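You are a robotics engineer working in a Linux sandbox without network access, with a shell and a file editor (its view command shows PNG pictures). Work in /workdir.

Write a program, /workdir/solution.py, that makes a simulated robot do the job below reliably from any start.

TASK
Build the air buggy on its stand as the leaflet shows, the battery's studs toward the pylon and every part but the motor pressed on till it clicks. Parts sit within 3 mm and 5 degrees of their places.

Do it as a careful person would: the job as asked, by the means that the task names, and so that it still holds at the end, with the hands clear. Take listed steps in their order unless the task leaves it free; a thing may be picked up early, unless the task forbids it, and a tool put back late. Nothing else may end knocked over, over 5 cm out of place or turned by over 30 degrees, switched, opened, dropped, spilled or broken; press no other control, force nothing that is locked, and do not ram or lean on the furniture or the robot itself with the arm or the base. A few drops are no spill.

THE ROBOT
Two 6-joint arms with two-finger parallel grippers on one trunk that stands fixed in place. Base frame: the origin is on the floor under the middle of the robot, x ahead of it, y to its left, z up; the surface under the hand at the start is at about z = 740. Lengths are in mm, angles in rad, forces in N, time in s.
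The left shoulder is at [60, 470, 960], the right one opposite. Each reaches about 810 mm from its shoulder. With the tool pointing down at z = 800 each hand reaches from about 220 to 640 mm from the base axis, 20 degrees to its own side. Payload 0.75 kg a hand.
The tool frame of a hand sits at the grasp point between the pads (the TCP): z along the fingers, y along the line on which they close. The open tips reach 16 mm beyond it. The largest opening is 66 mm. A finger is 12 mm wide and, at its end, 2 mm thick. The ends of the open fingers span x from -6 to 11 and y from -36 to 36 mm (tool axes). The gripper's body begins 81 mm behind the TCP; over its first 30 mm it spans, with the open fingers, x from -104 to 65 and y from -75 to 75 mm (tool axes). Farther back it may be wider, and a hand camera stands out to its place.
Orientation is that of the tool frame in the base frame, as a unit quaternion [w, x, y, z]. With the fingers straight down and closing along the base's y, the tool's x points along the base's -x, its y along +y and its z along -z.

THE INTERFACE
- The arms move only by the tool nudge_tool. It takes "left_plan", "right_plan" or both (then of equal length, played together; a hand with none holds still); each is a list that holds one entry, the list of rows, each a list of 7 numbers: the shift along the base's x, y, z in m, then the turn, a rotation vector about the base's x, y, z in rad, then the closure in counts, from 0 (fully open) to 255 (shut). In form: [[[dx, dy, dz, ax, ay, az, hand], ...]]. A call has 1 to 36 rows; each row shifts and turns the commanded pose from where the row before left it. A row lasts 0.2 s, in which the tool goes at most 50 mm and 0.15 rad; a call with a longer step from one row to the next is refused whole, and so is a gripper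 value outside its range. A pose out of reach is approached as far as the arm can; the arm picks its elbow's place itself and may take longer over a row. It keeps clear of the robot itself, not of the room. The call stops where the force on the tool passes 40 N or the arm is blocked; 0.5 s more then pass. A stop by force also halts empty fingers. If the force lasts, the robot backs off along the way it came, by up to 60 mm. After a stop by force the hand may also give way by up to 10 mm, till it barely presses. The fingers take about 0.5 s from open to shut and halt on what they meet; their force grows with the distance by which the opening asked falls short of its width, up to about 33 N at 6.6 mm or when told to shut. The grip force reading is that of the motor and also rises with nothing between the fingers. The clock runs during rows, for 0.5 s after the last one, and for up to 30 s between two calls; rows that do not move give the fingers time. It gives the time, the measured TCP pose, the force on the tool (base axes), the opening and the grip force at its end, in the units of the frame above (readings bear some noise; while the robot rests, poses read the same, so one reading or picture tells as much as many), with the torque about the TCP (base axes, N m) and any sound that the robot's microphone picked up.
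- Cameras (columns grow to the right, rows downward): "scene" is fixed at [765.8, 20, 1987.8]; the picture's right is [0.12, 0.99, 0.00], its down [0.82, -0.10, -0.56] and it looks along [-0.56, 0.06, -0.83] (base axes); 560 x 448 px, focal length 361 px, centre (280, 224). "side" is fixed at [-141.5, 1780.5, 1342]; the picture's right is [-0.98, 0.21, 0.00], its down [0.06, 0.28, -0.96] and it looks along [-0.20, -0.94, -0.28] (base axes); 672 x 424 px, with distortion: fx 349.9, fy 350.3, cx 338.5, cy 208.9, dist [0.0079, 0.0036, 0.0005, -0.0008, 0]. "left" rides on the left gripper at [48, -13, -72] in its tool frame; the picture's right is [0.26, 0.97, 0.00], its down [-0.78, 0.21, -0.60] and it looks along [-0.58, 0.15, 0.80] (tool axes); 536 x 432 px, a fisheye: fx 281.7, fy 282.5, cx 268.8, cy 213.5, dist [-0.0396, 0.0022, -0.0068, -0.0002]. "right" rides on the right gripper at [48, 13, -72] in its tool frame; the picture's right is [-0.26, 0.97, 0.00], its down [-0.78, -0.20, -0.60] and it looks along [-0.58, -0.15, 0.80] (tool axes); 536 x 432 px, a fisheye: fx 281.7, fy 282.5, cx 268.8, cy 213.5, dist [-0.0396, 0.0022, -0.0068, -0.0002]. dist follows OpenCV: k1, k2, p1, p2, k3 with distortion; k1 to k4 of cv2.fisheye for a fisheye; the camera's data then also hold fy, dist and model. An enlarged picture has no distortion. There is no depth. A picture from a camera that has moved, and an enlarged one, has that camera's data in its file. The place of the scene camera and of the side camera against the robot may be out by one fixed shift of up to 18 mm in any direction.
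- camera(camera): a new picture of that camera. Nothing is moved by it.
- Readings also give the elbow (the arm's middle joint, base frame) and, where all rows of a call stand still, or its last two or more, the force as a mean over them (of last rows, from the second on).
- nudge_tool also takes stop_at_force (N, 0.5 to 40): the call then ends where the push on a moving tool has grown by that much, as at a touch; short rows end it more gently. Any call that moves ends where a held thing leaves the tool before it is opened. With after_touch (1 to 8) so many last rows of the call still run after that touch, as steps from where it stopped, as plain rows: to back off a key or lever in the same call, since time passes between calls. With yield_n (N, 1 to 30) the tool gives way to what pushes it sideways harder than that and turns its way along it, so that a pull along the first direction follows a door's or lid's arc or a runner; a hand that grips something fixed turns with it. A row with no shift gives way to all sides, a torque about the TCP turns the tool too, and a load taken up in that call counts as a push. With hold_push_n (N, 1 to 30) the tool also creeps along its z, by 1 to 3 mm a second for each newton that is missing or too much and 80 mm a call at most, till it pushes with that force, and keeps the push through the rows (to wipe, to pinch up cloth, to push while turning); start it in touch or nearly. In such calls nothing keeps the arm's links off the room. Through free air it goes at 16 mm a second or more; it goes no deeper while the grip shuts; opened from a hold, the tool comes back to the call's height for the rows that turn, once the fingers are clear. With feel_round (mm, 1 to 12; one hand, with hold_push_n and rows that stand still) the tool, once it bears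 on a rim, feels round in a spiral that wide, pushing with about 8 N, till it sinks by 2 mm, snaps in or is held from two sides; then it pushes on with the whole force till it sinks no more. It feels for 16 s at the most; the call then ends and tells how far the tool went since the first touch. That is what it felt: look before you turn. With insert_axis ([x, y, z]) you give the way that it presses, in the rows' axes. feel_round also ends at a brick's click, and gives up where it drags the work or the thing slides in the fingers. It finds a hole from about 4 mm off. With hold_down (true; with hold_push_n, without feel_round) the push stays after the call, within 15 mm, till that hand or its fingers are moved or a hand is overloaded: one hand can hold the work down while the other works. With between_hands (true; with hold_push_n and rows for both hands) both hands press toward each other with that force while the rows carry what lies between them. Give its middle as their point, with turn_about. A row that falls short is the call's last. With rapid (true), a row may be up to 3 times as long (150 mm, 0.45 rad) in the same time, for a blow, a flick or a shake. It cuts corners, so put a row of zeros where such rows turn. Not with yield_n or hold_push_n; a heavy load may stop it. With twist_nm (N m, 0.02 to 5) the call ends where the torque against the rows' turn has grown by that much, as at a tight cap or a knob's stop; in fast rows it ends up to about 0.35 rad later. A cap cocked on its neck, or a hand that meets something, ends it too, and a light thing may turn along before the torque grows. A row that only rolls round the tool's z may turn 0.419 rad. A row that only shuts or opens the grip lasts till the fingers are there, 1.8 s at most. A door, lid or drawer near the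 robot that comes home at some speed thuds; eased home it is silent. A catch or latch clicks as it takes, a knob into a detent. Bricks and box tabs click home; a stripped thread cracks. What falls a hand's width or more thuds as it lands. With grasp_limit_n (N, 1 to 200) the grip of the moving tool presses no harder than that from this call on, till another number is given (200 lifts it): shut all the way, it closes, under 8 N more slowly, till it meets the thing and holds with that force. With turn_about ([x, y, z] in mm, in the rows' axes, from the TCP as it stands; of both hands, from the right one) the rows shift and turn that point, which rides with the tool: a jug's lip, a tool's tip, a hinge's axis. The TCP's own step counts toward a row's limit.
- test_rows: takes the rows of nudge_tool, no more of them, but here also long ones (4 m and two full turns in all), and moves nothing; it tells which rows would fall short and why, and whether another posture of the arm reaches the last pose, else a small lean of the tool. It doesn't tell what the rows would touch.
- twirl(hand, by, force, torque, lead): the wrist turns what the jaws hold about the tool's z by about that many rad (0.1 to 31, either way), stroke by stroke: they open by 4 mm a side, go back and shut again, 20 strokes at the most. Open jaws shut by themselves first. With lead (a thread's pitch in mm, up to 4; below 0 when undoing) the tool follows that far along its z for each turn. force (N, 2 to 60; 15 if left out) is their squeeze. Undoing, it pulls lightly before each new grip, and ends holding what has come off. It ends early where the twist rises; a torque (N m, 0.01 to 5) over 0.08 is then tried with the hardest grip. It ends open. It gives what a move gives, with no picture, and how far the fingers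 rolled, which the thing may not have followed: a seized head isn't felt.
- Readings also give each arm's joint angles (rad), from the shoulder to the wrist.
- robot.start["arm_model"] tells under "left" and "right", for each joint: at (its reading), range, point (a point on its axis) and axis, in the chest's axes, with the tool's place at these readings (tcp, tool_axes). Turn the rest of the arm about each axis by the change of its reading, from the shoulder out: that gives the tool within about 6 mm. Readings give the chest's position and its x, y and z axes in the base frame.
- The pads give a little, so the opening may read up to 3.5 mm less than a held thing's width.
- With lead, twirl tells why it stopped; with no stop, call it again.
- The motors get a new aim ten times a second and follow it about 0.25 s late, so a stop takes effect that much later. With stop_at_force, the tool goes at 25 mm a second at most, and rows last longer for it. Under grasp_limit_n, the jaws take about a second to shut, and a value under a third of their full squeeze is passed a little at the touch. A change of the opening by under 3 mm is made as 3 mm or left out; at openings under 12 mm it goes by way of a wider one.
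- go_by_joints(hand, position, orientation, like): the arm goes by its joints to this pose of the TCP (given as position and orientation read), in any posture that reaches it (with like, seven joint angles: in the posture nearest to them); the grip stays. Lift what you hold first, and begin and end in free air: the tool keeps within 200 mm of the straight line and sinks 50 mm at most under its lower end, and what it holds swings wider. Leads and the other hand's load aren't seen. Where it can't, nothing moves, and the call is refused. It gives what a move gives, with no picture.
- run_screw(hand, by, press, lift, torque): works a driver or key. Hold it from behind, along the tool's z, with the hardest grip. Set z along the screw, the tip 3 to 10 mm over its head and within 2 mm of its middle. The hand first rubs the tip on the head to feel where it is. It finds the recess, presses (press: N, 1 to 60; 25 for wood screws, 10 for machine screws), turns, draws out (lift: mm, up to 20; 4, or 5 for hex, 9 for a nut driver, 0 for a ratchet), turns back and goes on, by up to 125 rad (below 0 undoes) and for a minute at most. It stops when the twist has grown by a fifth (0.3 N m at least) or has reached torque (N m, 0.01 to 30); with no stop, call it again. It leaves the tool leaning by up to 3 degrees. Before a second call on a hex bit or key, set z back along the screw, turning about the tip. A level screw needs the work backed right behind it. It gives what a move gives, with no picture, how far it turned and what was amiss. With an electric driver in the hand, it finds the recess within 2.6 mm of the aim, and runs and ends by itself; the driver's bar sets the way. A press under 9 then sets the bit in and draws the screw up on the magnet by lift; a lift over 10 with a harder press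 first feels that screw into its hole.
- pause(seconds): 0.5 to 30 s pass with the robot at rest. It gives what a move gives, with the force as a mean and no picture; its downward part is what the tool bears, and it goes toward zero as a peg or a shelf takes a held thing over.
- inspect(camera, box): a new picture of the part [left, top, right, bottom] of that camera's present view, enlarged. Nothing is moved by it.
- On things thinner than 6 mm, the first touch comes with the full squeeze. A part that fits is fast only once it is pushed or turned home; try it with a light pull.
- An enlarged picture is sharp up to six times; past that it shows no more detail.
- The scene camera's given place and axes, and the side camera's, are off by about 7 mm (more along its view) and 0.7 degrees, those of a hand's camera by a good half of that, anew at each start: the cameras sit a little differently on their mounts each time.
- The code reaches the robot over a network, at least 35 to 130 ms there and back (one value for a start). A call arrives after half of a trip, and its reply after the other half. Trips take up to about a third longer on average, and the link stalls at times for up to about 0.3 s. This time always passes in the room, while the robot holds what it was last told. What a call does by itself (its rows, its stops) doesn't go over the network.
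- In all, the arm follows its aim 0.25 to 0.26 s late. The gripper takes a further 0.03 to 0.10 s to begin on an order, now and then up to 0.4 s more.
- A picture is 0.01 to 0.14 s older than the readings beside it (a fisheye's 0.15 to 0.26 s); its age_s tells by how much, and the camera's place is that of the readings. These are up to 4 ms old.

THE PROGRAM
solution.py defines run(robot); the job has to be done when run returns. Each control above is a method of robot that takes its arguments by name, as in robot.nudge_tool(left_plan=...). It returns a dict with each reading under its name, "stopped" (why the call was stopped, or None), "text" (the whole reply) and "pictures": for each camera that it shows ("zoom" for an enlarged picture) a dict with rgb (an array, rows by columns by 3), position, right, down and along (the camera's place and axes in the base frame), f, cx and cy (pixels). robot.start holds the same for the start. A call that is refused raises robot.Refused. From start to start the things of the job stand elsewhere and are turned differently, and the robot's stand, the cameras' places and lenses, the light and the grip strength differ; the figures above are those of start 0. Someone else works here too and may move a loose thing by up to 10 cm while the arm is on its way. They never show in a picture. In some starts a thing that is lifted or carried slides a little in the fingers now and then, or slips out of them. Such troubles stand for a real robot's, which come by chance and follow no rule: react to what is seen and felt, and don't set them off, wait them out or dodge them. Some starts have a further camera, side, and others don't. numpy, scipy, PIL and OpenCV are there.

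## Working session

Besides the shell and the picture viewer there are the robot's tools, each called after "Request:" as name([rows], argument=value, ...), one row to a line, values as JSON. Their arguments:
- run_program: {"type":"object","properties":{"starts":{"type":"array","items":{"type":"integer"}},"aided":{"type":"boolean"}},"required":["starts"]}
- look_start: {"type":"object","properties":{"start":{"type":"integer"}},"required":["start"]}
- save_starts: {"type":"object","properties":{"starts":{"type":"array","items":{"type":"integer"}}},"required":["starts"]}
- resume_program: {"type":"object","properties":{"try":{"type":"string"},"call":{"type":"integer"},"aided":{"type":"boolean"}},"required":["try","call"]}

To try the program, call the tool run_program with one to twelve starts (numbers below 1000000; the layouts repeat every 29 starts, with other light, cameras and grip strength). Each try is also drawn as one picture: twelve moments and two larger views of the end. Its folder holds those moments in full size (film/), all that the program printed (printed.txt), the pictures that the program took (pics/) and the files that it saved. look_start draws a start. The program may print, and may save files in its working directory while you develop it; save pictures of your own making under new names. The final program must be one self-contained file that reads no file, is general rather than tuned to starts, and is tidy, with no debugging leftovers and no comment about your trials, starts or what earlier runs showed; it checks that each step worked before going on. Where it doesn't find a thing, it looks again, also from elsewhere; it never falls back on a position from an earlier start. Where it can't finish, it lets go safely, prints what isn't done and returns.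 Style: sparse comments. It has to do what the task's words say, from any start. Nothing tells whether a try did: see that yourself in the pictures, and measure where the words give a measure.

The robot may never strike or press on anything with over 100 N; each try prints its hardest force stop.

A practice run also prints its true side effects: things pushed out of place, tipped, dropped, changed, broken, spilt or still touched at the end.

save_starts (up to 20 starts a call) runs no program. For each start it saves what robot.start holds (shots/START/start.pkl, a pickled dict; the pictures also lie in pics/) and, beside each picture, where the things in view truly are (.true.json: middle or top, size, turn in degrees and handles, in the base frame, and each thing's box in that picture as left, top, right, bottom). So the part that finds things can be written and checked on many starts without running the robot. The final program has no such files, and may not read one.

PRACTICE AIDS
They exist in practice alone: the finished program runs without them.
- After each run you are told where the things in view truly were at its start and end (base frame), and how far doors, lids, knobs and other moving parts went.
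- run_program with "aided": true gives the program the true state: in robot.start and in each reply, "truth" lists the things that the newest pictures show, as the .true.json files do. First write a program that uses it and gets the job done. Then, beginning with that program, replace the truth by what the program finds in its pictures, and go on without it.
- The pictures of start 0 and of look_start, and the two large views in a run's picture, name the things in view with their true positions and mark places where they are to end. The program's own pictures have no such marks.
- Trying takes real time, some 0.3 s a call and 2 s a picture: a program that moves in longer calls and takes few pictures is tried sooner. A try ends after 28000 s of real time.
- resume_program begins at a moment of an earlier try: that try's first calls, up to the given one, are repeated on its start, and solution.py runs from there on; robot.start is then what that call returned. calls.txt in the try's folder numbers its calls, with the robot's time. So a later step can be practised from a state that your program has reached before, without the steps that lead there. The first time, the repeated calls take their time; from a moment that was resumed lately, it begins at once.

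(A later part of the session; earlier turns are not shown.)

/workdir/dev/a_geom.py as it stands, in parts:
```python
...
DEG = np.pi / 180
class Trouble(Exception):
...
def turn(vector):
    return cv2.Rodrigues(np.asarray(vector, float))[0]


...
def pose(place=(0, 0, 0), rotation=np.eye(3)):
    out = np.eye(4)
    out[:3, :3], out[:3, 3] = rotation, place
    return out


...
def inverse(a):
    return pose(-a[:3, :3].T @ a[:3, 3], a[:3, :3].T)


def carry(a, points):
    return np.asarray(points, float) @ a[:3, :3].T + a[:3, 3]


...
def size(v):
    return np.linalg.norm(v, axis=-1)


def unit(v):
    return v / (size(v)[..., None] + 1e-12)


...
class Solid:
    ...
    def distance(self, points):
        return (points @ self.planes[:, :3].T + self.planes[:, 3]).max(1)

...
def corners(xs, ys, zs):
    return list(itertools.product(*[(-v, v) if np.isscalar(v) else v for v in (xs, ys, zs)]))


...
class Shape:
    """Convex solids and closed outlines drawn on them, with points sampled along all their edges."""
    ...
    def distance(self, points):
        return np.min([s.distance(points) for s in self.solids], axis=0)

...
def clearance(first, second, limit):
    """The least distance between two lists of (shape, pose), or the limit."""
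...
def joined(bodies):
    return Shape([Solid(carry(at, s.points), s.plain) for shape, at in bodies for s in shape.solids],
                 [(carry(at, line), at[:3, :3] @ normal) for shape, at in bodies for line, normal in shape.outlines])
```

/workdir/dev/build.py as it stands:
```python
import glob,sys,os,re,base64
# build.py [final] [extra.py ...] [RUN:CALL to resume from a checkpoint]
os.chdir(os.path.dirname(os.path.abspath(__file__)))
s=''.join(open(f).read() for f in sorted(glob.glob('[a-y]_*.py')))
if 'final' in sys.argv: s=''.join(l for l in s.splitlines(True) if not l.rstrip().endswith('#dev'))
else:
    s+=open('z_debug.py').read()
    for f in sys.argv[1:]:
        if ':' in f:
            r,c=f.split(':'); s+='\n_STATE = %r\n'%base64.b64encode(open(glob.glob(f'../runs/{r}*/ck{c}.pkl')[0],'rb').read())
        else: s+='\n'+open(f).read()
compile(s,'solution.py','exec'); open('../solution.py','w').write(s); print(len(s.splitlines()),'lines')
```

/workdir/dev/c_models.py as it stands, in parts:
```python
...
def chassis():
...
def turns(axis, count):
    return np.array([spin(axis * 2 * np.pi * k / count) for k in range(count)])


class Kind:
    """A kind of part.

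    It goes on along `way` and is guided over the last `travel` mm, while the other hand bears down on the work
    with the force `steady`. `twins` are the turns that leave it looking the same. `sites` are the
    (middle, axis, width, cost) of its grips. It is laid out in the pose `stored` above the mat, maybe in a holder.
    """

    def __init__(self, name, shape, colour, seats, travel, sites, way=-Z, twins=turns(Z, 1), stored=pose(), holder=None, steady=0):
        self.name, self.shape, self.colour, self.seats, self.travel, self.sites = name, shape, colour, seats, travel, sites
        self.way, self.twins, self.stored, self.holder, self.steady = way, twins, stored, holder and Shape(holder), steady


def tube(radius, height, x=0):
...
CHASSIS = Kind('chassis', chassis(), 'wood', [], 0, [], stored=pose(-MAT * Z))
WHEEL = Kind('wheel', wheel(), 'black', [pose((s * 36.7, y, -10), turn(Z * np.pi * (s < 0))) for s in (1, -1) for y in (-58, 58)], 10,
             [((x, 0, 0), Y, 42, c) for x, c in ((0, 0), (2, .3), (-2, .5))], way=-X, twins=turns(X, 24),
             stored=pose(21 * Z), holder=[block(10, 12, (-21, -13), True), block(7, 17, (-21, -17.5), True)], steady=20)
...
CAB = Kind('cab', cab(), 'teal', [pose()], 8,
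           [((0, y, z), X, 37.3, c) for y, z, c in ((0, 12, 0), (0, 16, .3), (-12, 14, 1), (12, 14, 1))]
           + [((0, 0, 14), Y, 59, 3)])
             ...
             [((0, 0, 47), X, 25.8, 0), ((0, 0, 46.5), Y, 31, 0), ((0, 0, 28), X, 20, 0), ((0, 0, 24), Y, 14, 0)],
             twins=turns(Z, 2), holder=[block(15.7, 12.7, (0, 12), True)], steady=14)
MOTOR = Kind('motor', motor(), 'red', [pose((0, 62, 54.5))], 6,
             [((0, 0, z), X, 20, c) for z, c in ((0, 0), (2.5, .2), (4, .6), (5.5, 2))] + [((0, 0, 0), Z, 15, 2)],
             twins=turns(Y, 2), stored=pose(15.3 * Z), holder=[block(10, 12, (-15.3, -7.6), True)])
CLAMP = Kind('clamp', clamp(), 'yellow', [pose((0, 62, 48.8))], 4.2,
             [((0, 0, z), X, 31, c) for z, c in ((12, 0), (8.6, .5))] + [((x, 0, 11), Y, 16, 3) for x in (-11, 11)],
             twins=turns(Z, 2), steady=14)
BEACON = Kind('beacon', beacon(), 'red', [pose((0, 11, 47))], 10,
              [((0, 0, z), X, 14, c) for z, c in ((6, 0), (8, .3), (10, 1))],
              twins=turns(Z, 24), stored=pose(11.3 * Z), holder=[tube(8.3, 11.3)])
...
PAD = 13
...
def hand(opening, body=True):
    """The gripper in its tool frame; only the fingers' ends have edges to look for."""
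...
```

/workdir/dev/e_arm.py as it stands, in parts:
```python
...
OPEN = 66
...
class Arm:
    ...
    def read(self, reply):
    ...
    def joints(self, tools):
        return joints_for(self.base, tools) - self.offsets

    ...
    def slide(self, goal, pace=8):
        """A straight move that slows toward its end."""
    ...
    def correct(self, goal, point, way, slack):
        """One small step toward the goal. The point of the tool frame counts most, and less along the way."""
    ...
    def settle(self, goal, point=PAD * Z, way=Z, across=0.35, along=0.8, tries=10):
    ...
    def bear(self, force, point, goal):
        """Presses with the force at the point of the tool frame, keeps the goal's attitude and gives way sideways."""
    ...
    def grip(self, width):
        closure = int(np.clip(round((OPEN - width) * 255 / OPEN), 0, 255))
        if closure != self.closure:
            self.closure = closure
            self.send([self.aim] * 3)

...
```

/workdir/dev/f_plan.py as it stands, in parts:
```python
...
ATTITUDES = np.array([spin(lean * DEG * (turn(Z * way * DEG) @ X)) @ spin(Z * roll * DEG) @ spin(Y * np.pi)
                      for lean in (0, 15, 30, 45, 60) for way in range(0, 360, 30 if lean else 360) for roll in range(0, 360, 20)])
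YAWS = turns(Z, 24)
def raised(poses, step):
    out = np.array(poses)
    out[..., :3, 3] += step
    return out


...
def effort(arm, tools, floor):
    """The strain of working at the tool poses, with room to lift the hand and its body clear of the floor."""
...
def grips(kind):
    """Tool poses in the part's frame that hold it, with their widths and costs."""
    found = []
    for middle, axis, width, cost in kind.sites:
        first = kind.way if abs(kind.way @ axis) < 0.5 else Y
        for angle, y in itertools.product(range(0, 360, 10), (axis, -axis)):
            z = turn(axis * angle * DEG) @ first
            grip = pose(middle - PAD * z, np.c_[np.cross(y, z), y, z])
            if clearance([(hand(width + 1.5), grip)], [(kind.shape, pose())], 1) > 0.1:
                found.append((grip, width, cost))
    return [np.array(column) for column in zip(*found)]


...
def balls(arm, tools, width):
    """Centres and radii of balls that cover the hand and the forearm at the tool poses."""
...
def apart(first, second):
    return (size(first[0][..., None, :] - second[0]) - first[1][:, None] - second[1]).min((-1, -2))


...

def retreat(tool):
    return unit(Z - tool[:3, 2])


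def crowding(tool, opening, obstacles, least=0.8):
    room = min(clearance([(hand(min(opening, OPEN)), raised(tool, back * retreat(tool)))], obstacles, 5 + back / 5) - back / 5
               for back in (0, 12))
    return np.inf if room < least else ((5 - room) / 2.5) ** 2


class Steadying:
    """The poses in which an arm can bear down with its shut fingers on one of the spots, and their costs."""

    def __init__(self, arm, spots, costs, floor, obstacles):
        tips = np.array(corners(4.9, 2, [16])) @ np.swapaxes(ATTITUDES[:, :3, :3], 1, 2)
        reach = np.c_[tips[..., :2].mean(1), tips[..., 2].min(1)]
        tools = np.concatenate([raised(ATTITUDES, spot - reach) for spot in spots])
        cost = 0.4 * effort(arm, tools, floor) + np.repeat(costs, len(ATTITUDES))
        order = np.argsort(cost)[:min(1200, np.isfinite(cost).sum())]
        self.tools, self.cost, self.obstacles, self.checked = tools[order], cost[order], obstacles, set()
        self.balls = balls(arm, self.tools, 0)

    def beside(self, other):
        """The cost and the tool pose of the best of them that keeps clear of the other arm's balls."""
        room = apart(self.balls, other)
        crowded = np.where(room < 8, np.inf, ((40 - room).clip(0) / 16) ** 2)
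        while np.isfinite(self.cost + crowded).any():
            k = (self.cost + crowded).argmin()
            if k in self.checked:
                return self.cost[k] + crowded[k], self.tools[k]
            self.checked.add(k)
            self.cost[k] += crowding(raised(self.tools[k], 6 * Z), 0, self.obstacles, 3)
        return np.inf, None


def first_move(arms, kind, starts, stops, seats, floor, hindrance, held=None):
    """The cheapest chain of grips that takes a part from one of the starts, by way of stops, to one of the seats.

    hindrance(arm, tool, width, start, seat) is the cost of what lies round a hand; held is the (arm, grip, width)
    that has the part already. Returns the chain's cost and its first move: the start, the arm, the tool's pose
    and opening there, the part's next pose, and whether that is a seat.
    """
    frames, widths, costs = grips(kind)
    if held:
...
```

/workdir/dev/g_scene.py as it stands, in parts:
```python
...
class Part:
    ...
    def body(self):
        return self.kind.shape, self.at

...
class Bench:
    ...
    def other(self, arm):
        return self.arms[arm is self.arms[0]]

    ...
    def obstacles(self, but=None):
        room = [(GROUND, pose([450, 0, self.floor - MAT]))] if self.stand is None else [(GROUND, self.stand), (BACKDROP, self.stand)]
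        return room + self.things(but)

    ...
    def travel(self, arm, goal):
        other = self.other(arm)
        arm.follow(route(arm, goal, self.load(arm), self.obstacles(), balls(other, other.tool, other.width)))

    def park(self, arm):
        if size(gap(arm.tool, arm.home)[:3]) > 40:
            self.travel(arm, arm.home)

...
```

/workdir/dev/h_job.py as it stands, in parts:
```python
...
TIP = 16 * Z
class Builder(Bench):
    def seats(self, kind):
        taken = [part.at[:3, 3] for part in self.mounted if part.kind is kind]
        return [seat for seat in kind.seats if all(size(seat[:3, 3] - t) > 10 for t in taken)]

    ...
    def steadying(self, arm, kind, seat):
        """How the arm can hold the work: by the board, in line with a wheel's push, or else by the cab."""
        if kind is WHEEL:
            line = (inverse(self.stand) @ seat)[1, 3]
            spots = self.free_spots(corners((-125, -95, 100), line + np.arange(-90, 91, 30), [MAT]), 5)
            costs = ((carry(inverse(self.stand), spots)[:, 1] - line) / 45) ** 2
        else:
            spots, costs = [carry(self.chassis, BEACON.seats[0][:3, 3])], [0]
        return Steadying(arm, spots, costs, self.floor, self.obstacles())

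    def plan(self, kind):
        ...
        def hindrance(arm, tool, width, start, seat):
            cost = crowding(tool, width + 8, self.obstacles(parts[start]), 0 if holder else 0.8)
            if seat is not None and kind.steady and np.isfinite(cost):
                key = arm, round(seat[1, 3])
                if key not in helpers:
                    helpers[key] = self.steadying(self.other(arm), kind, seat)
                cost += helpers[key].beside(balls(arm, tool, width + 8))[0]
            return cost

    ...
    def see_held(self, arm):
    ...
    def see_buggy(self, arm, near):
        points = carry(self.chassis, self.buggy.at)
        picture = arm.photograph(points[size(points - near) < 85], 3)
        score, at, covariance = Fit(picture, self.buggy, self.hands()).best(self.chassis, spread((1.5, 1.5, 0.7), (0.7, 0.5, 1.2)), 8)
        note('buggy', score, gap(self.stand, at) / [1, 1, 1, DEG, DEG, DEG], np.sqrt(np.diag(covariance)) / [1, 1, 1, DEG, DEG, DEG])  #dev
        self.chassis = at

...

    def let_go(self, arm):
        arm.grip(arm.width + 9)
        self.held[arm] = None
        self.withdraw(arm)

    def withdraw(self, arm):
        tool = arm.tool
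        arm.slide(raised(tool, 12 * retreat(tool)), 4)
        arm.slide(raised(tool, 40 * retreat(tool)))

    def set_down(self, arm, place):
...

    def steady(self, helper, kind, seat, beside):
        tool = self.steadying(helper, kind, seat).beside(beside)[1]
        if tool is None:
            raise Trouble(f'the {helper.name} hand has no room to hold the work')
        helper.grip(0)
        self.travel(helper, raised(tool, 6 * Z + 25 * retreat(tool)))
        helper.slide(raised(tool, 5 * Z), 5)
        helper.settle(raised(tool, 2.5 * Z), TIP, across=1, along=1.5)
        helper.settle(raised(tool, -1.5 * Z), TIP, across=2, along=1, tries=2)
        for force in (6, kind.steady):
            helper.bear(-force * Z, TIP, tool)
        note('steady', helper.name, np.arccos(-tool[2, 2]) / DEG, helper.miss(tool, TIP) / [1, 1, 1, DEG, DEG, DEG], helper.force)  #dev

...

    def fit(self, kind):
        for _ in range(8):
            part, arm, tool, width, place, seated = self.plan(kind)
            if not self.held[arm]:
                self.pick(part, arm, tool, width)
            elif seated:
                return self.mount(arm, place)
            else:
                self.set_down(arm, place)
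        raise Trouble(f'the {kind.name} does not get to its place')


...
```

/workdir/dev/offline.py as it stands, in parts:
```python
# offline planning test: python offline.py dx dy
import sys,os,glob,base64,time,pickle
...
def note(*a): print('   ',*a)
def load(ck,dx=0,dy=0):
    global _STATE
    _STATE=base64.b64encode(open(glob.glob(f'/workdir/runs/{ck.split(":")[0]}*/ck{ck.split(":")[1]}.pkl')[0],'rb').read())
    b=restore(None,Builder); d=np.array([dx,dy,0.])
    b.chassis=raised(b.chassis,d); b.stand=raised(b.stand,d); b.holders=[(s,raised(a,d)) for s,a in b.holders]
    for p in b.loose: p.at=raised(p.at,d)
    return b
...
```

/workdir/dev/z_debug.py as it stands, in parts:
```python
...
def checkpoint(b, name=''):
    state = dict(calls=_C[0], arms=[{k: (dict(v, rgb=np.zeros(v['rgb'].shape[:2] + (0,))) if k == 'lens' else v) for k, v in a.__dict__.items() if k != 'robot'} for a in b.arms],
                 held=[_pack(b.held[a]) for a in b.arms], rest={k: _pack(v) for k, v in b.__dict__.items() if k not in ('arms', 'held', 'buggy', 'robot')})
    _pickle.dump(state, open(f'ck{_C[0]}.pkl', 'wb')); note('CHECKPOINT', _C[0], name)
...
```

```bash
cd /workdir/dev && python - <<'E'
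s=open('f_plan.py').read()
s=s.replace("for lean in (0, 15, 30, 45, 60) for way in range(0, 360, 30 if lean else 360)","for lean in (0, 15, 30, 40, 48, 55, 62) for way in range(0, 360, 20 if lean else 360)")
i,j=s.index('class Steadying'),s.index('def first_move')
s=s[:i]+'''class Bearing:
    """The poses in which an arm can bear down with its shut fingers on one of the spots, and their costs."""

    def __init__(self, arm, spots, costs, floor, obstacles):
        tips = np.array(corners(4.9, 2, [16])) @ np.swapaxes(ATTITUDES[:, :3, :3], 1, 2)
        reach = np.c_[tips[..., :2].mean(1), tips[..., 2].min(1)]
        tools = np.concatenate([raised(ATTITUDES, spot - reach) for spot in spots])
        cost = 0.4 * effort(arm, tools, floor) + np.repeat(costs, len(ATTITUDES))
        order = np.argsort(cost)[:np.isfinite(cost).sum()]
        self.arm, self.tools, self.cost, self.obstacles, self.extra = arm, tools[order], cost[order], obstacles, {}
        self.centres, self.radii = balls(arm, self.tools, 0)

    def crowded(self, k):
        if k not in self.extra:
            self.extra[k] = crowding(raised(self.tools[k], 5 * Z), 0, self.obstacles, 3.6)
        return self.extra[k]

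    def beside(self, other):
        """The cost and the tool pose of the best of them that keeps clear of the other arm's balls."""
        best = np.inf, None
        for first in range(0, len(self.cost), 150):
            if self.cost[first] > best[0] - 0.3:
                break
            room = apart((self.centres[first:first + 150], self.radii), other)
            cost = self.cost[first:first + 150] + np.where(room < 6, np.inf, ((36 - room).clip(0) / 16) ** 2)
            for k in np.argsort(cost):
                if cost[k] < best[0] and cost[k] + self.crowded(first + k) < best[0]:
                    best = cost[k] + self.crowded(first + k), self.tools[first + k]
        return best

    def paired(self, other):
        """The cost and the tool poses of the best pair of these poses and of the other arm's."""
        best = np.inf, None, None
        for k in range(0, len(self.cost), 3):
            if self.cost[k] + self.crowded(k) < best[0] - 2:
                cost, tool = other.beside((self.centres[k], self.radii))
                best = min(best, (self.cost[k] + self.crowded(k) + cost, self.tools[k], tool), key=lambda b: b[0])
        return best


'''+s[j:]
open('f_plan.py','w').write(s)
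s=open('c_models.py').read()
s=s.replace('''    with the force `steady`. `twins`''','''    with the force `steady`; if it has a `top`, it is let go first and then pressed there. `twins`''')
s=s.replace("holder=None, steady=0):","holder=None, steady=0, top=None):").replace("holder and Shape(holder), steady\n","holder and Shape(holder), steady\n        self.top = top\n")
s=s.replace("True)], steady=14)\nMOTOR","True)], steady=14, top=47)\nMOTOR").replace("twins=turns(Z, 2), steady=14)","twins=turns(Z, 2), steady=14, top=17.2)")
open('c_models.py','w').write(s)
s=open('h_job.py').read()
s=s.replace("Steadying(","Bearing(").replace("if seat is not None and kind.steady and np.isfinite(cost):","if seat is not None and kind.steady and not kind.top and np.isfinite(cost):")
i,j=s.index('    def steady(self'),s.index('    def fit(self')
s=s[:i]+'''    def touch(self, arm, tool):
        """Sets the shut fingertips on what lies under them at the tool pose."""
        if tool is None:
            raise Trouble(f'the {arm.name} hand has no room to bear on the work')
        arm.grip(0)
        self.travel(arm, raised(tool, 6 * Z + 25 * retreat(tool)))
        arm.slide(raised(tool, 6 * Z), 5)
        arm.settle(raised(tool, 3 * Z), TIP, across=1, along=1.5)
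        arm.settle(raised(tool, -1 * Z), TIP, across=2, along=1, tries=2)

    def steady(self, arm, tool, force):
        self.touch(arm, tool)
        for share in (0.3, 1):
            arm.bear(-share * force * Z, TIP, tool)
        note('steady', arm.name, np.arccos(-tool[2, 2]) / DEG, arm.miss(tool, TIP) / [1, 1, 1, DEG, DEG, DEG], arm.force)  #dev

    def lift_off(self, arm):
        arm.bear(0 * Z, TIP, arm.tool)
        self.withdraw(arm)

    def pressing(self, part):
        """The arm that presses on a seated part's top, its tool pose, and that of the arm that holds the work."""
        spot = carry(self.chassis @ part.at, part.kind.top * Z)
        arm = self.arms[int(spot[1] < carry(self.chassis, BEACON.seats[0][:3, 3])[1])]
        cost, *tools = Bearing(arm, [spot], [0], self.floor, self.obstacles()).paired(self.steadying(self.other(arm), part.kind, None))
        note('pressing', arm.name, float(cost), [None if t is None else round(np.arccos(-t[2, 2]) / DEG) for t in tools])  #dev
        return arm, *tools

    def press_home(self, part):
        arm, tool, holding = self.pressing(part)
        helper, clicks = self.other(arm), arm.clicks
        self.park(arm)
        self.steady(helper, holding, part.kind.steady)
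        self.touch(arm, tool)
        for force in range(3, 31, 3):
            arm.bear(-force * Z, TIP, tool)
            note('press', force, arm.miss(tool, TIP) / [1, 1, 1, DEG, DEG, DEG], arm.force)  #dev
            if arm.clicks > clicks:
                break
        self.lift_off(arm)
        self.lift_off(helper)

    def mount(self, arm, place):
        part, kind, helper = self.held[arm], self.held[arm].kind, self.other(arm)
        seat, way = inverse(self.chassis) @ place, place[:3, :3] @ kind.way
        helped = kind.steady and not kind.top

        def goal(short):
            return self.chassis @ seat @ pose(-short * kind.way) @ inverse(part.at)

        def nose():
            return carry(part.at, kind.way * (kind.shape.points @ kind.way).max())

        def short():
            return arm.miss(goal(0), nose())[:3] @ way

        def state():  #dev
            miss = arm.miss(goal(0), nose())  #dev
            return miss[:3] @ way, miss[:3] - (miss[:3] @ way) * way, miss[3:] / DEG, arm.force  #dev

        self.park(helper)
        self.travel(arm, raised(goal(kind.travel + (18 if kind in (CAB, CLAMP) else 9)), 6 * Z * (kind.way[2] == 0)))
        self.see_buggy(arm, place[:3, 3])
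        self.see_held(arm)
        arm.slide(goal(kind.travel + 4.5), 3)
        if helped:
            self.steady(helper, self.steadying(helper, kind, place).beside(balls(arm, goal(0), arm.width + 8))[1], kind.steady)
        self.see_buggy(arm, place[:3, 3])
        self.see_held(arm)
        checkpoint(self, 'hover')  #dev
        clicks = arm.clicks
        arm.settle(goal(kind.travel + 1.5), nose(), way, across=0.5, along=1.2)
        note('hover', *state())  #dev
        stalls, lightly = 0, kind is MOTOR or kind.top
        while stalls < 3 and short() > (1.2 if lightly else kind.travel - 3.5):
            before = short()
            arm.correct(goal(before - 1.8), nose(), way, 1)
            note('in', *state())  #dev
            stalls += before - short() < 0.3
        self.see_held(arm)  #dev
        for force in () if lightly else range(3, 31, 3):
            arm.bear(force * way, carry(part.at, kind.shape.middle), goal(0))
            note('bear', force, *state())  #dev
            if arm.clicks > clicks or short() < -6 or short() > 4 and force > 8:
                break
        arm.bear(0 * way, nose(), goal(0))
        self.see_buggy(arm, place[:3, 3])  #dev
        self.see_held(arm)  #dev
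        note('seated', arm.clicks - clicks, *state())  #dev
        self.let_go(arm)
        if helped:
            self.lift_off(helper)
        part.at = seat
        self.mounted.append(part)
        self.buggy = joined([(CHASSIS.shape, pose())] + [p.body() for p in self.mounted])
        if kind.top:
            self.press_home(part)

'''+s[j:]
open('h_job.py','w').write(s)
s=open('offline.py').read()
s=s.rstrip()+"\n        if kind.top: t=time.time(); b.pressing(part); print('     ',out[-1],f'{time.time()-t:.1f}s')\n"
open('offline.py','w').write(s)
E
python build.py && (python offline.py "[(0,0),(100,-150)]" > /tmp/o1.txt 2>&1 & python offline.py "[(0,50),(50,-150)]" > /tmp/o2.txt 2>&1; wait; cat /tmp/o1.txt /tmp/o2.txt)
```

```text
1489 lines
layout 0 0
  wheel 0.8 [('left', 10, 42.0, [471, 81, 788])] 490 1.7s
  wheel 4.5 [('left', 18, 42.0, [397, 81, 788])] 922 3.4s
  wheel 7.0 [('left', 10, 42.0, [319, 23, 787]), ('right', 15, 42.0, [471, -35, 788])] 897 4.4s
  wheel 9.7 [('left', 0, 42.0, [319, -2, 787]), ('right', 11, 42.0, [397, -35, 788])] 819 3.8s
  battery 2.7 [('right', 20, 26.5, [434, 23, 798])] 46 0.4s
  cab 0.2 [('left', 10, 37.3, [434, 23, 798])] 2 0.3s
  switch 0.9 [('right', 10, 26.0, [434, -31, 809])] 128 1.2s
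  bumper 0.7 [('right', 0, 14.0, [434, -66, 798])] 58 0.4s
  pylon 1.0 [('right', 40, 25.8, [434, 85, 798])] 2 0.2s
      ('pressing', 'left', 1.4089231758502367, [0, 62]) 0.7s
  motor 4.2 [('right', 40, 20.0, [434, 85, 853])] 56 0.3s
  clamp 1.0 [('right', 40, 31.0, [434, 85, 847])] 6 0.1s
      ('pressing', 'left', 0.4722189684684205, [15, 55]) 0.6s
  propeller 7.1 [('right', 9, 12.4, [319, 48, 764]), ('left', 40, 12.4, [434, 100, 852])] 34 1.1s
  beacon 1.4 [('right', 20, 14.0, [434, 34, 845])] 456 1.6s
layout 100 -150
  wheel 3.1 [('left', 20, 42.0, [497, -69, 788])] 708 3.8s
  wheel 6.5 [('right', 30, 42.0, [571, -185, 788])] 658 1.7s
  wheel 11.6 [('left', 18, 42.0, [419, -27, 787]), ('right', 11, 42.0, [497, -185, 788])] 667 2.4s
wheel no grip takes the wheel to its place
  wheel None None [] 1.5s
  battery 1.8 [('right', 10, 26.5, [534, -127, 798])] 52 0.3s
  cab 9.9 [('left', 40, 59.0, [419, -27, 766]), ('right', 20, 37.3, [534, -127, 798])] 4 0.2s
  switch 2.2 [('right', 20, 26.0, [534, -181, 809])] 246 0.9s
  bumper 1.8 [('right', 0, 14.0, [534, -216, 798])] 98 0.5s
  pylon 0.8 [('right', 30, 31.0, [534, -65, 798])] 2 0.0s
      ('pressing', 'left', 0.8499898440004563, [40, 30]) 0.1s
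  motor 3.8 [('right', 40, 20.0, [534, -65, 853])] 96 0.4s
  clamp 0.7 [('right', 40, 31.0, [534, -65, 847])] 6 0.1s
      ('pressing', 'left', 0.6370228640611832, [48, 40]) 0.1s
  propeller 7.3 [('right', 9, 12.4, [419, -27, 764]), ('left', 40, 12.4, [534, -50, 852])] 38 0.4s
  beacon 0.9 [('right', 20, 14.0, [534, -116, 845])] 436 1.2s
layout 0 50
  wheel 0.7 [('left', 20, 42.0, [471, 131, 788])] 544 1.8s
  wheel 3.8 [('left', 42, 42.0, [397, 15, 788])] 1148 4.2s
  wheel 4.6 [('left', 18, 42.0, [397, 131, 788])] 944 3.0s
wheel no grip takes the wheel to its place
  wheel None None [] 4.6s
  battery 2.6 [('left', 30, 26.5, [434, 73, 798])] 50 0.3s
  cab 0.1 [('left', 0, 37.3, [434, 73, 798])] 2 0.2s
  switch 1.3 [('right', 20, 26.0, [434, 19, 809])] 100 0.8s
  bumper 1.0 [('right', 20, 14.0, [434, -16, 798])] 48 0.4s
  pylon 2.5 [('right', 50, 25.8, [434, 135, 798])] 2 0.2s
      ('pressing', 'left', 1.4087990080535633, [0, 62]) 0.9s
  motor 5.8 [('right', 50, 20.0, [434, 135, 853])] 22 0.2s
  clamp 2.9 [('right', 50, 31.0, [434, 135, 847])] 2 0.1s
      ('pressing', 'left', 0.6314517272364335, [0, 62]) 0.8s
  propeller 7.2 [('right', 19, 12.4, [319, 73, 764]), ('left', 40, 12.4, [434, 150, 852])] 48 1.0s
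  beacon 1.8 [('right', 39, 14.0, [434, 84, 845])] 350 1.2s
layout 50 -150
  wheel 1.3 [('left', 18, 42.0, [447, -69, 788])] 774 3.2s
  wheel 3.4 [('right', 31, 42.0, [521, -185, 788])] 1118 3.1s
  wheel 5.7 [('right', 30, 42.0, [447, -185, 788])] 600 1.4s
wheel no grip takes the wheel to its place
  wheel None None [] 2.7s
  battery 0.8 [('right', 0, 26.5, [484, -127, 798])] 36 0.3s
  cab 6.6 [('left', 30, 37.3, [369, -77, 766]), ('right', 0, 37.3, [484, -127, 798])] 4 0.1s
  switch 1.3 [('right', 20, 26.0, [484, -181, 809])] 216 1.3s
  bumper 1.0 [('right', 10, 14.0, [484, -216, 798])] 66 0.5s
  pylon 0.2 [('right', 20, 31.0, [484, -65, 798])] 2 0.0s
      ('pressing', 'left', 0.28773365466095624, [40, 30]) 0.4s
  motor 3.1 [('right', 20, 20.0, [484, -65, 853])] 134 0.7s
  clamp 0.3 [('right', 20, 31.0, [484, -65, 847])] 2 0.0s
      ('pressing', 'left', 0.2186763431452594, [40, 30]) 0.2s
  propeller 7.1 [('right', 1, 12.4, [369, -77, 764]), ('left', 40, 12.4, [484, -50, 852])] 50 0.5s
  beacon 0.5 [('right', 10, 14.0, [484, -116, 845])] 424 1.5s
```

```bash
cd /workdir/dev && cat > /tmp/d1.py <<'E'
exec(open('/workdir/dev/offline.py').read().split("if __name__")[0])
b=load('014:133',0,50)
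print([(p.at[:3,3].round(),p.at[:3,0].round()) for p in b.loose if p.kind is WHEEL])
for i in range(3):
    part,arm,tool,width,place,seated=b.plan(WHEEL)
    seat=min(b.seats(WHEEL),key=lambda s:size((b.chassis@s)[:3,3]-place[:3,3]))
    b.loose.remove(part); part.at=seat; b.mounted.append(part); b.buggy=joined([(CHASSIS.shape, pose())] + [p.body() for p in b.mounted])
part=[p for p in b.loose if p.kind is WHEEL][0]; print(part.at.round(1)); seat=b.chassis@b.seats(WHEEL)[0]; print(seat.round(1))
fr,w,c=grips(WHEEL); print(len(fr))
for name,P in (('start',part.at),('seat',seat)):
  tools=(P@WHEEL.twins[None]@fr[:,None])
  for a in b.arms:
    e=effort(a,tools,b.floor); idx=np.argsort(e.ravel())[:min(150,np.isfinite(e).sum())]
    cr=[crowding(tools.reshape(-1,4,4)[k],50,b.obstacles(part)) for k in idx]
    print(name,a.name,np.isfinite(e).sum(),e.min(),np.isfinite(cr).sum())
    if name=='seat':
        H=b.steadying(b.other(a),WHEEL,seat); print(len(H.cost),[round(H.beside(balls(a,tools.reshape(-1,4,4)[k],50))[0],1) for k in idx[:150:10]])
E
python /tmp/d1.py
```

```text
[(array([340., 250., 788.]), array([ 1., -0., -0.])), (array([340., 326., 787.]), array([-1., -0.,  0.])), (array([402., 250., 787.]), array([ 1., -0., -0.])), (array([402., 326., 787.]), array([-1., -0.,  0.]))]
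    chain [('left', np.float64(20.0), np.int64(42), array([471., 131., 788.]))] 544
    plan wheel 0.676143668098532
    chain [('left', np.float64(42.0), np.int64(42), array([397.,  15., 788.]))] 1148
    plan wheel 3.7579989195604617
    chain [('left', np.float64(18.0), np.int64(42), array([397., 131., 788.]))] 944
    plan wheel 4.624629573056265
[[ -1.    0.    0.  339.7]
 [ -0.   -1.   -0.  326.3]
 [  0.   -0.    1.  787.4]
 [  0.    0.    0.    1. ]]
[[  1.    0.   -0.  470.6]
 [ -0.    1.    0.   15.3]
 [  0.   -0.    1.  788.3]
 [  0.    0.    0.    1. ]]
216
start left 606 0.007683217500801444 140
start right 0 inf 0
seat left 208 0.026631219379607066 0
5229 [np.float64(0.3), np.float64(0.0), np.float64(0.2), np.float64(2.3), np.float64(0.7), np.float64(0.9), np.float64(3.0), np.float64(0.0), np.float64(0.0), np.float64(0.0), np.float64(3.4), np.float64(7.3), np.float64(3.5), np.float64(0.0), np.float64(1.5)]
seat right 150 0.056148652616875655 0
7757 [np.float64(0.3), np.float64(0.7), np.float64(0.9), np.float64(1.1), np.float64(0.2), np.float64(0.9), np.float64(0.0), np.float64(0.1), np.float64(0.1), np.float64(0.8), np.float64(0.5), np.float64(0.1), np.float64(0.0), np.float64(0.1), np.float64(0.7)]
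```

```bash
cd /workdir/dev && cat >> /tmp/d1.py <<'E'
a=b.arms[1]; e=effort(a,tools,b.floor); 
for k in np.argsort(e.ravel())[:40:8]:
    T=tools.reshape(-1,4,4)[k]; print((inverse(b.chassis)@T)[:3,2:].T.round(1).tolist(),[(i,round(clearance([(hand(50),T)],[o],5),1)) for i,o in enumerate(b.obstacles(part)) if clearance([(hand(50),T)],[o],5)<5])
    B=inverse(b.chassis)@T; print([(s.low.round(),s.high.round(),s.distance(carry(B,hand(50).skin)).min().round(1)) for s in b.buggy.solids if s.distance(carry(B,hand(50).skin)).min()<2])
E
python /tmp/d1.py | tail -10
```

```text
[[0.3, 0.2, -0.9], [34.3, -61.2, 1.8]] [(2, np.float64(-2.5))]
[(array([-28., -98.,  -5.]), array([28., 85.,  0.]), np.float64(-1.9)), (array([-38., -30., -32.]), array([38., 30., -5.]), np.float64(0.2)), (array([ 14., -92.,   0.]), array([ 18., -86.,  10.]), np.float64(0.3))]
[[0.3, 0.2, -0.9], [32.3, -61.2, 1.8]] [(2, np.float64(-2.9))]
[(array([-28., -98.,  -5.]), array([28., 85.,  0.]), np.float64(-1.6)), (array([-38., -30., -32.]), array([38., 30., -5.]), np.float64(0.2)), (array([ 14., -92.,   0.]), array([ 18., -86.,  10.]), np.float64(-0.5))]
[[0.0, 0.5, -0.9], [38.7, -64.5, 1.3]] [(2, np.float64(-0.7))]
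[(array([-28., -98.,  -5.]), array([28., 85.,  0.]), np.float64(-0.1))]
[[0.6, 0.0, -0.8], [26.3, -58.0, -0.0]] [(2, np.float64(-5.7))]
[(array([-28., -98.,  -5.]), array([28., 85.,  0.]), np.float64(-1.9)), (array([-16., -27.,   0.]), array([ 16., -24.,   8.]), np.float64(-0.8)), (array([-38., -30., -32.]), array([38., 30., -5.]), np.float64(-3.9)), (array([-23., -50., -32.]), array([23., 50., -5.]), np.float64(-2.7)), (array([ 29., -26.,  -5.]), array([35., 26.,  1.]), np.float64(0.1))]
[[0.2, 0.5, -0.9], [36.4, -64.4, 1.1]] [(2, np.float64(-4.2))]
[(array([-28., -98.,  -5.]), array([28., 85.,  0.]), np.float64(-2.2))]
```

```bash
cd /workdir/dev && python - <<'E'
s=open('c_models.py').read()
s=s.replace("[((x, 0, 0), Y, 42, c) for x, c in ((0, 0), (2, .3), (-2, .5))], way=-X","[((x, 0, z), Y, 42, c) for x, z, c in ((0, 1, 0), (2, 1, .2), (2, 3, .4), (3.5, 3, .9), (2, 6, 1.5), (4, 6, 2.5))], way=-X")
open('c_models.py','w').write(s)
s=open('f_plan.py').read()
s=s.replace("            if clearance([(hand(width + 1.5), grip)], [(kind.shape, pose())], 1) > 0.1:","            if (middle[2] - kind.shape.middle[2]) * z[2] < 0.3 and clearance([(hand(width + 1.5), grip)], [(kind.shape, pose())], 1) > 0.1:")
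open('f_plan.py','w').write(s)
E
(python offline.py "[(0,0),(100,-150),(50,0),(0,-100)]" > /tmp/o1.txt 2>&1 & python offline.py "[(0,50),(50,-150),(0,-150),(50,-50)]" > /tmp/o2.txt 2>&1; wait; cat /tmp/o1.txt /tmp/o2.txt | grep -E "layout|wheel|no grip|cab|None")
```

```text
layout 0 0
  wheel 0.6 [('left', 20, 42.0, [471, 81, 788])] 213 1.2s
  wheel 2.3 [('left', 10, 42.0, [397, 81, 788])] 614 2.8s
  wheel 6.9 [('left', 10, 42.0, [319, 23, 787]), ('right', 15, 42.0, [471, -35, 788])] 727 3.7s
  wheel 8.9 [('left', 0, 42.0, [319, -2, 787]), ('right', 11, 42.0, [397, -35, 788])] 744 4.2s
cab no grip takes the cab to its place
  cab None None [] 0.2s
layout 100 -150
  wheel 2.8 [('left', 20, 42.0, [497, -69, 788])] 571 3.1s
  wheel 5.1 [('right', 30, 42.0, [571, -185, 788])] 714 2.4s
  wheel 7.5 [('right', 46, 42.0, [497, -185, 788])] 406 1.6s
wheel no grip takes the wheel to its place
  wheel None None [] 3.5s
cab no grip takes the cab to its place
  cab None None [] 0.1s
layout 50 0
  wheel 1.4 [('left', 10, 42.0, [521, 81, 788])] 396 1.7s
  wheel 2.2 [('left', 0, 42.0, [447, 81, 788])] 450 2.1s
  wheel 9.2 [('left', 0, 42.0, [369, 23, 787]), ('right', 15, 42.0, [447, -35, 788])] 866 7.2s
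  wheel 9.9 [('left', 0, 42.0, [369, -2, 787]), ('right', 4, 42.0, [521, -35, 788])] 351 1.9s
cab no grip takes the cab to its place
  cab None None [] 0.1s
layout 0 -100
  wheel 1.4 [('right', 31, 42.0, [471, -135, 788])] 720 3.1s
  wheel 2.0 [('left', 0, 42.0, [471, -19, 788])] 608 2.7s
  wheel 2.3 [('left', 18, 42.0, [397, -19, 788])] 276 2.2s
  wheel 9.7 [('left', 0, 42.0, [344, 23, 787]), ('right', 15, 42.0, [397, -135, 788])] 728 4.7s
cab no grip takes the cab to its place
  cab None None [] 0.1s
layout 0 50
  wheel 0.5 [('left', 20, 42.0, [471, 131, 788])] 202 1.1s
  wheel 2.4 [('left', 10, 42.0, [397, 131, 788])] 831 4.1s
  wheel 2.8 [('left', 30, 42.0, [397, 15, 788])] 510 2.1s
  wheel 9.6 [('left', 10, 42.0, [319, 23, 787]), ('right', 11, 42.0, [471, 15, 788])] 520 2.3s
cab no grip takes the cab to its place
  cab None None [] 0.2s
layout 50 -150
  wheel 1.2 [('left', 18, 42.0, [447, -69, 788])] 430 2.7s
  wheel 2.6 [('right', 31, 42.0, [521, -185, 788])] 769 2.4s
  wheel 4.2 [('right', 30, 42.0, [447, -185, 788])] 577 1.9s
  wheel 4.6 [('left', 25, 42.0, [521, -69, 788])] 52 0.3s
cab no grip takes the cab to its place
  cab None None [] 0.1s
layout 0 -150
  wheel 1.4 [('left', 10, 42.0, [397, -69, 788])] 870 5.9s
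  wheel 2.0 [('right', 31, 42.0, [471, -185, 788])] 834 2.9s
  wheel 2.2 [('left', 15, 42.0, [471, -69, 788])] 346 1.0s
  wheel 4.9 [('right', 31, 42.0, [397, -185, 788])] 313 1.0s
cab no grip takes the cab to its place
  cab None None [] 0.1s
layout 50 -50
  wheel 1.9 [('left', 0, 42.0, [521, 31, 788])] 372 4.0s
  wheel 2.3 [('left', 10, 42.0, [447, 31, 788])] 326 4.4s
  wheel 8.2 [('right', 46, 42.0, [521, -85, 788])] 289 0.9s
  wheel 9.2 [('left', 0, 42.0, [394, 23, 787]), ('right', 15, 42.0, [447, -85, 788])] 558 3.3s
cab no grip takes the cab to its place
  cab None None [] 0.1s
```

```bash
cd /workdir/dev && sed -i 's/if (middle\[2\] - kind.shape.middle\[2\]) \* z\[2\] < 0.3 and/if min(middle[2] - kind.shape.middle[2], z[2]) < 0.3 and/' f_plan.py && cat > /tmp/d1.py <<'E'
exec(open('/workdir/dev/offline.py').read().split("if __name__")[0])
b=load('014:133',100,-150)
seat=b.chassis@WHEEL.seats[1]; print(seat[:3,3])
fr,w,c=grips(WHEEL); print(len(fr))
tools=(seat@WHEEL.twins[None]@fr[:,None]).reshape(-1,4,4)
a=b.arms[1]; e=effort(a,tools,b.floor); idx=np.argsort(e)[:np.isfinite(e).sum()]
cl=np.array([clearance([(hand(50),tools[k])],b.obstacles(),5) for k in idx])
print(len(idx))
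H=b.steadying(b.other(a),WHEEL,seat)
for j in np.argsort(-cl)[:14]:
    k=idx[j]; T=inverse(b.chassis)@tools[k]
    print(cl[j].round(1),e[k].round(1),T[:3,2].round(2),T[:3,0].round(1),carry(T,PAD*Z).round(1),round(crowding(tools[k],50,b.obstacles()),1),round(H.beside(balls(a,tools[k],50))[0],1))
E
python /tmp/d1.py
```

```text
[570.67 -68.66 788.08]
252
119
1.8 0.8 [ 0.77 -0.17 -0.62] [-0.6 -0.2 -0.7] [40.7 59.6 -4.2] inf 6.7
1.7 0.7 [ 0.77 -0.17 -0.62] [-0.6 -0.2 -0.7] [38.7 59.6 -4.2] inf 6.9
0.5 0.8 [ 0.77 -0.17 -0.62] [-0.6 -0.2 -0.7] [40.2 58.8 -7.1] inf 6.9
-0.2 0.7 [ 0.77 -0.17 -0.62] [-0.6 -0.2 -0.7] [38.7 58.8 -7.1] inf 7.1
-0.3 0.7 [ 0.5   0.   -0.87] [-0.9  0.  -0.5] [38.7 58.  -4. ] inf 0.1
-0.6 0.8 [ 0.5   0.   -0.87] [-0.9  0.  -0.5] [40.7 58.  -4. ] inf 0.1
-0.7 0.9 [ 0.5   0.   -0.87] [ 0.9 -0.   0.5] [40.7 58.  -4. ] inf 2.2
-1.3 0.3 [ 0.64  0.   -0.77] [-0.8  0.  -0.6] [40.7 58.  -4. ] inf 0.6
-1.6 0.8 [ 0.5   0.   -0.87] [ 0.9 -0.   0.5] [38.7 58.  -4. ] inf 2.3
-1.7 0.7 [ 0.5   0.   -0.87] [-0.9  0.  -0.5] [40.2 58.  -7. ] inf 0.1
-1.9 0.3 [ 0.64  0.   -0.77] [-0.8  0.  -0.6] [38.7 58.  -4. ] inf 0.7
-1.9 0.7 [ 0.77 -0.17 -0.62] [-0.6 -0.2 -0.7] [38.7 58.3 -9. ] inf 7.2
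-2.1 0.7 [ 0.5   0.   -0.87] [-0.9  0.  -0.5] [38.7 58.  -7. ] inf 0.1
-2.6 0.7 [ 0.77 -0.17 -0.62] [-0.6 -0.2 -0.7] [36.7 58.3 -9. ] inf 7.4
```

```bash
cd /workdir/dev && python - <<'E'
s=open('c_models.py').read()
s=s.replace("(2, 6, 1.5), (4, 6, 2.5))]","(2, 6, 1.5), (4, 6, 2.5), (6, 2, 2.5), (6, 6, 4))]")
open('c_models.py','w').write(s)
s=open('f_plan.py').read()
s=s.replace('''def retreat(tool):
    return unit(Z - tool[:3, 2])


def crowding(tool, opening, obstacles, least=0.8):
    room = min(clearance([(hand(min(opening, OPEN)), raised(tool, back * retreat(tool)))], obstacles, 5 + back / 5) - back / 5
               for back in (0, 12))
''','''def retreat(tool, way=0):
    return unit(Z - tool[:3, 2] - way)


def crowding(tool, opening, obstacles, least=0.8, way=0):
    room = min(clearance([(hand(min(opening, OPEN)), raised(tool, back * retreat(tool, way)))], obstacles, 5 + back / 5) - back / 5
               for back in (0, 12))
''')
open('f_plan.py','w').write(s)
s=open('h_job.py').read()
s=s.replace("cost = crowding(tool, width + 8, self.obstacles(parts[start]), 0 if holder else 0.8)","way = 0 if seat is None else seat[:3, :3] @ kind.way\n            cost = crowding(tool, width + 6, self.obstacles(parts[start]), 0 if holder else 0.8, way)")
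s=s.replace('''    def let_go(self, arm):
        arm.grip(arm.width + 9)
        self.held[arm] = None
        self.withdraw(arm)

    def withdraw(self, arm):
        tool = arm.tool
        arm.slide(raised(tool, 12 * retreat(tool)), 4)
        arm.slide(raised(tool, 40 * retreat(tool)))
''','''    def let_go(self, arm, way=0):
        arm.grip(arm.width + 8)
        self.held[arm] = None
        self.withdraw(arm, way)

    def withdraw(self, arm, way=0):
        clear = raised(arm.tool, 12 * retreat(arm.tool, way))
        arm.slide(clear, 4)
        arm.slide(raised(clear, 28 * retreat(clear)))
''').replace("        self.let_go(arm)\n        if helped","        self.let_go(arm, way)\n        if helped")
open('h_job.py','w').write(s)
E
sed -i 's/crowding(tools\[k\],50,b.obstacles())/crowding(tools[k],48,b.obstacles(),.8,-X)/; s/hand(50)/hand(48)/' /tmp/d1.py; python /tmp/d1.py;  python offline.py "[(100,-150)]"
```

```text
[570.67 -68.66 788.08]
336
157
1.0 0.8 [ 0.77 -0.17 -0.62] [-0.6 -0.2 -0.7] [42.7 59.6 -4.2] inf 6.5
0.8 0.8 [ 0.77 -0.17 -0.62] [-0.6 -0.2 -0.7] [40.7 59.6 -4.2] inf 6.7
0.7 0.7 [ 0.77 -0.17 -0.62] [-0.6 -0.2 -0.7] [38.7 59.6 -4.2] inf 6.9
0.6 0.8 [ 0.77 -0.17 -0.62] [-0.6 -0.2 -0.7] [42.7 58.5 -8.1] inf 6.6
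0.4 0.8 [ 0.77 -0.17 -0.62] [-0.6 -0.2 -0.7] [40.2 58.8 -7.1] inf 6.9
-0.2 0.7 [ 0.77 -0.17 -0.62] [-0.6 -0.2 -0.7] [38.7 58.8 -7.1] inf 7.1
-0.2 0.9 [ 0.5   0.   -0.87] [-0.9  0.  -0.5] [42.7 58.  -4. ] inf 0.1
-0.2 0.7 [ 0.5   0.   -0.87] [-0.9  0.  -0.5] [38.7 58.  -4. ] inf 0.1
-0.2 0.8 [ 0.5   0.   -0.87] [-0.9  0.  -0.5] [40.7 58.  -4. ] inf 0.1
-0.4 0.9 [ 0.5   0.   -0.87] [ 0.9 -0.   0.5] [40.7 58.  -4. ] inf 2.2
-0.4 1.0 [ 0.5   0.   -0.87] [ 0.9 -0.   0.5] [42.7 58.  -4. ] inf 2.1
-0.7 0.3 [ 0.64  0.   -0.77] [-0.8  0.  -0.6] [40.7 58.  -4. ] inf 0.6
-0.8 0.3 [ 0.64  0.   -0.77] [-0.8  0.  -0.6] [42.7 58.  -4. ] inf 0.6
-1.1 0.7 [ 0.5   0.   -0.87] [-0.9  0.  -0.5] [40.2 58.  -7. ] inf 0.1
layout 100 -150
  wheel 2.9 [('left', 20, 42.0, [497, -69, 788])] 580 3.1s
  wheel 4.7 [('right', 30, 42.0, [497, -185, 788])] 840 2.3s
  wheel 8.0 [('right', 46, 42.0, [571, -185, 788])] 489 1.5s
wheel no grip takes the wheel to its place
  wheel None None [] 3.5s
  battery 1.8 [('right', 10, 26.5, [534, -127, 798])] 52 0.3s
  cab 9.9 [('left', 40, 59.0, [419, -27, 766]), ('right', 20, 37.3, [534, -127, 798])] 4 0.2s
  switch 2.2 [('right', 10, 26.0, [534, -181, 809])] 248 1.0s
  bumper 1.8 [('right', 0, 14.0, [534, -216, 798])] 98 0.5s
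  pylon 0.8 [('right', 30, 31.0, [534, -65, 798])] 2 0.1s
      ('pressing', 'left', 0.8499898440004563, [40, 30]) 0.1s
  motor 4.7 [('right', 40, 20.0, [534, -65, 853])] 66 0.3s
  clamp 0.7 [('right', 40, 31.0, [534, -65, 847])] 6 0.1s
      ('pressing', 'left', 0.6370228640611832, [48, 40]) 0.1s
  propeller 7.3 [('right', 9, 12.4, [419, -27, 764]), ('left', 40, 12.4, [534, -50, 852])] 38 0.9s
  beacon 1.1 [('right', 10, 14.0, [534, -116, 845])] 418 1.2s
```

```bash
cd /workdir/dev && cat > /tmp/d1.py <<'E'
exec(open('/workdir/dev/offline.py').read().split("if __name__")[0])
b=load('014:133',100,-150)
seat=b.chassis@WHEEL.seats[1]; print(seat[:3,3]); a=b.arms[1]; print(a.base,a.offsets)
for lean,side in ((10,15),(20,0),(20,15),(30,0),(10,30),(0,30)):
  R=turn(X*side*DEG)@turn(-Y*lean*DEG)@np.diag([-1,1,-1]); T=pose(carry(seat,turn(X*side*DEG)@[6,0,3])-PAD*R[:,2],R)
  B=inverse(b.chassis)@T
  print(lean,side,R[:,2].round(2),a.joints(T).round(2),a.joints(raised(T,35*Z)).round(2),effort(a,T[None],b.floor),[(s.low.round().tolist(),s.high.round().tolist(),s.distance(carry(B,hand(48).skin)).min().round(1)) for s in b.buggy.solids if s.distance(carry(B,hand(48).skin)).min()<2])
E
python /tmp/d1.py
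```

```text
[570.67 -68.66 788.08]
[  59.99 -469.49  959.84] [ 0.02 -0.   -0.   -0.05 -0.02  0.03]
10 15 [ 0.17  0.25 -0.95] [0.61 1.11 0.63 0.17 1.14 0.58] [0.61 1.07 0.58 0.17 1.22 0.59] [inf] [([-38.0, -30.0, -32.0], [38.0, 30.0, -5.0], np.float64(-3.7)), ([29.0, -26.0, -5.0], [35.0, 26.0, 1.0], np.float64(-2.1))]
20 0 [ 0.34  0.   -0.94] [ 0.72  1.17  0.51 -0.19  1.23  0.76] [ 0.72  1.15  0.44 -0.19  1.32  0.74] [inf] [([-38.0, -30.0, -32.0], [38.0, 30.0, -5.0], np.float64(-0.4)), ([29.0, -26.0, -5.0], [35.0, 26.0, 1.0], np.float64(-0.1))]
20 15 [ 0.34  0.24 -0.91] [0.65 0.96 0.94 0.03 0.82 0.7 ] [0.65 0.91 0.92 0.03 0.9  0.69] [0.31] [([-28.0, -98.0, -5.0], [28.0, 85.0, 0.0], np.float64(-0.7)), ([-38.0, -30.0, -32.0], [38.0, 30.0, -5.0], np.float64(-3.9)), ([29.0, -26.0, -5.0], [35.0, 26.0, 1.0], np.float64(0.2))]
30 0 [ 0.5   0.   -0.87] [ 0.76  1.02  0.85 -0.4   0.94  0.95] [ 0.76  0.97  0.83 -0.38  1.01  0.92] [0.85] [([-28.0, -98.0, -5.0], [28.0, 85.0, 0.0], np.float64(0.7)), ([-38.0, -30.0, -32.0], [38.0, 30.0, -5.0], np.float64(-1.1)), ([29.0, -26.0, -5.0], [35.0, 26.0, 1.0], np.float64(-0.1))]
10 30 [ 0.17  0.49 -0.85] [0.53 0.98 0.96 0.52 0.84 0.31] [0.53 0.92 0.94 0.49 0.9  0.35] [0.31] [([-28.0, -98.0, -5.0], [28.0, 85.0, 0.0], np.float64(-2.1)), ([-38.0, -30.0, -32.0], [38.0, 30.0, -5.0], np.float64(-6.9)), ([29.0, -26.0, -5.0], [35.0, 26.0, 1.0], np.float64(-2.1))]
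0 30 [ 0.    0.5  -0.87] [0.5  1.15 0.6  0.55 1.18 0.34] [0.5  1.11 0.56 0.53 1.25 0.38] [inf] [([-38.0, -30.0, -32.0], [38.0, 30.0, -5.0], np.float64(-4.2)), ([29.0, -26.0, -5.0], [35.0, 26.0, 1.0], np.float64(-2.3))]
```

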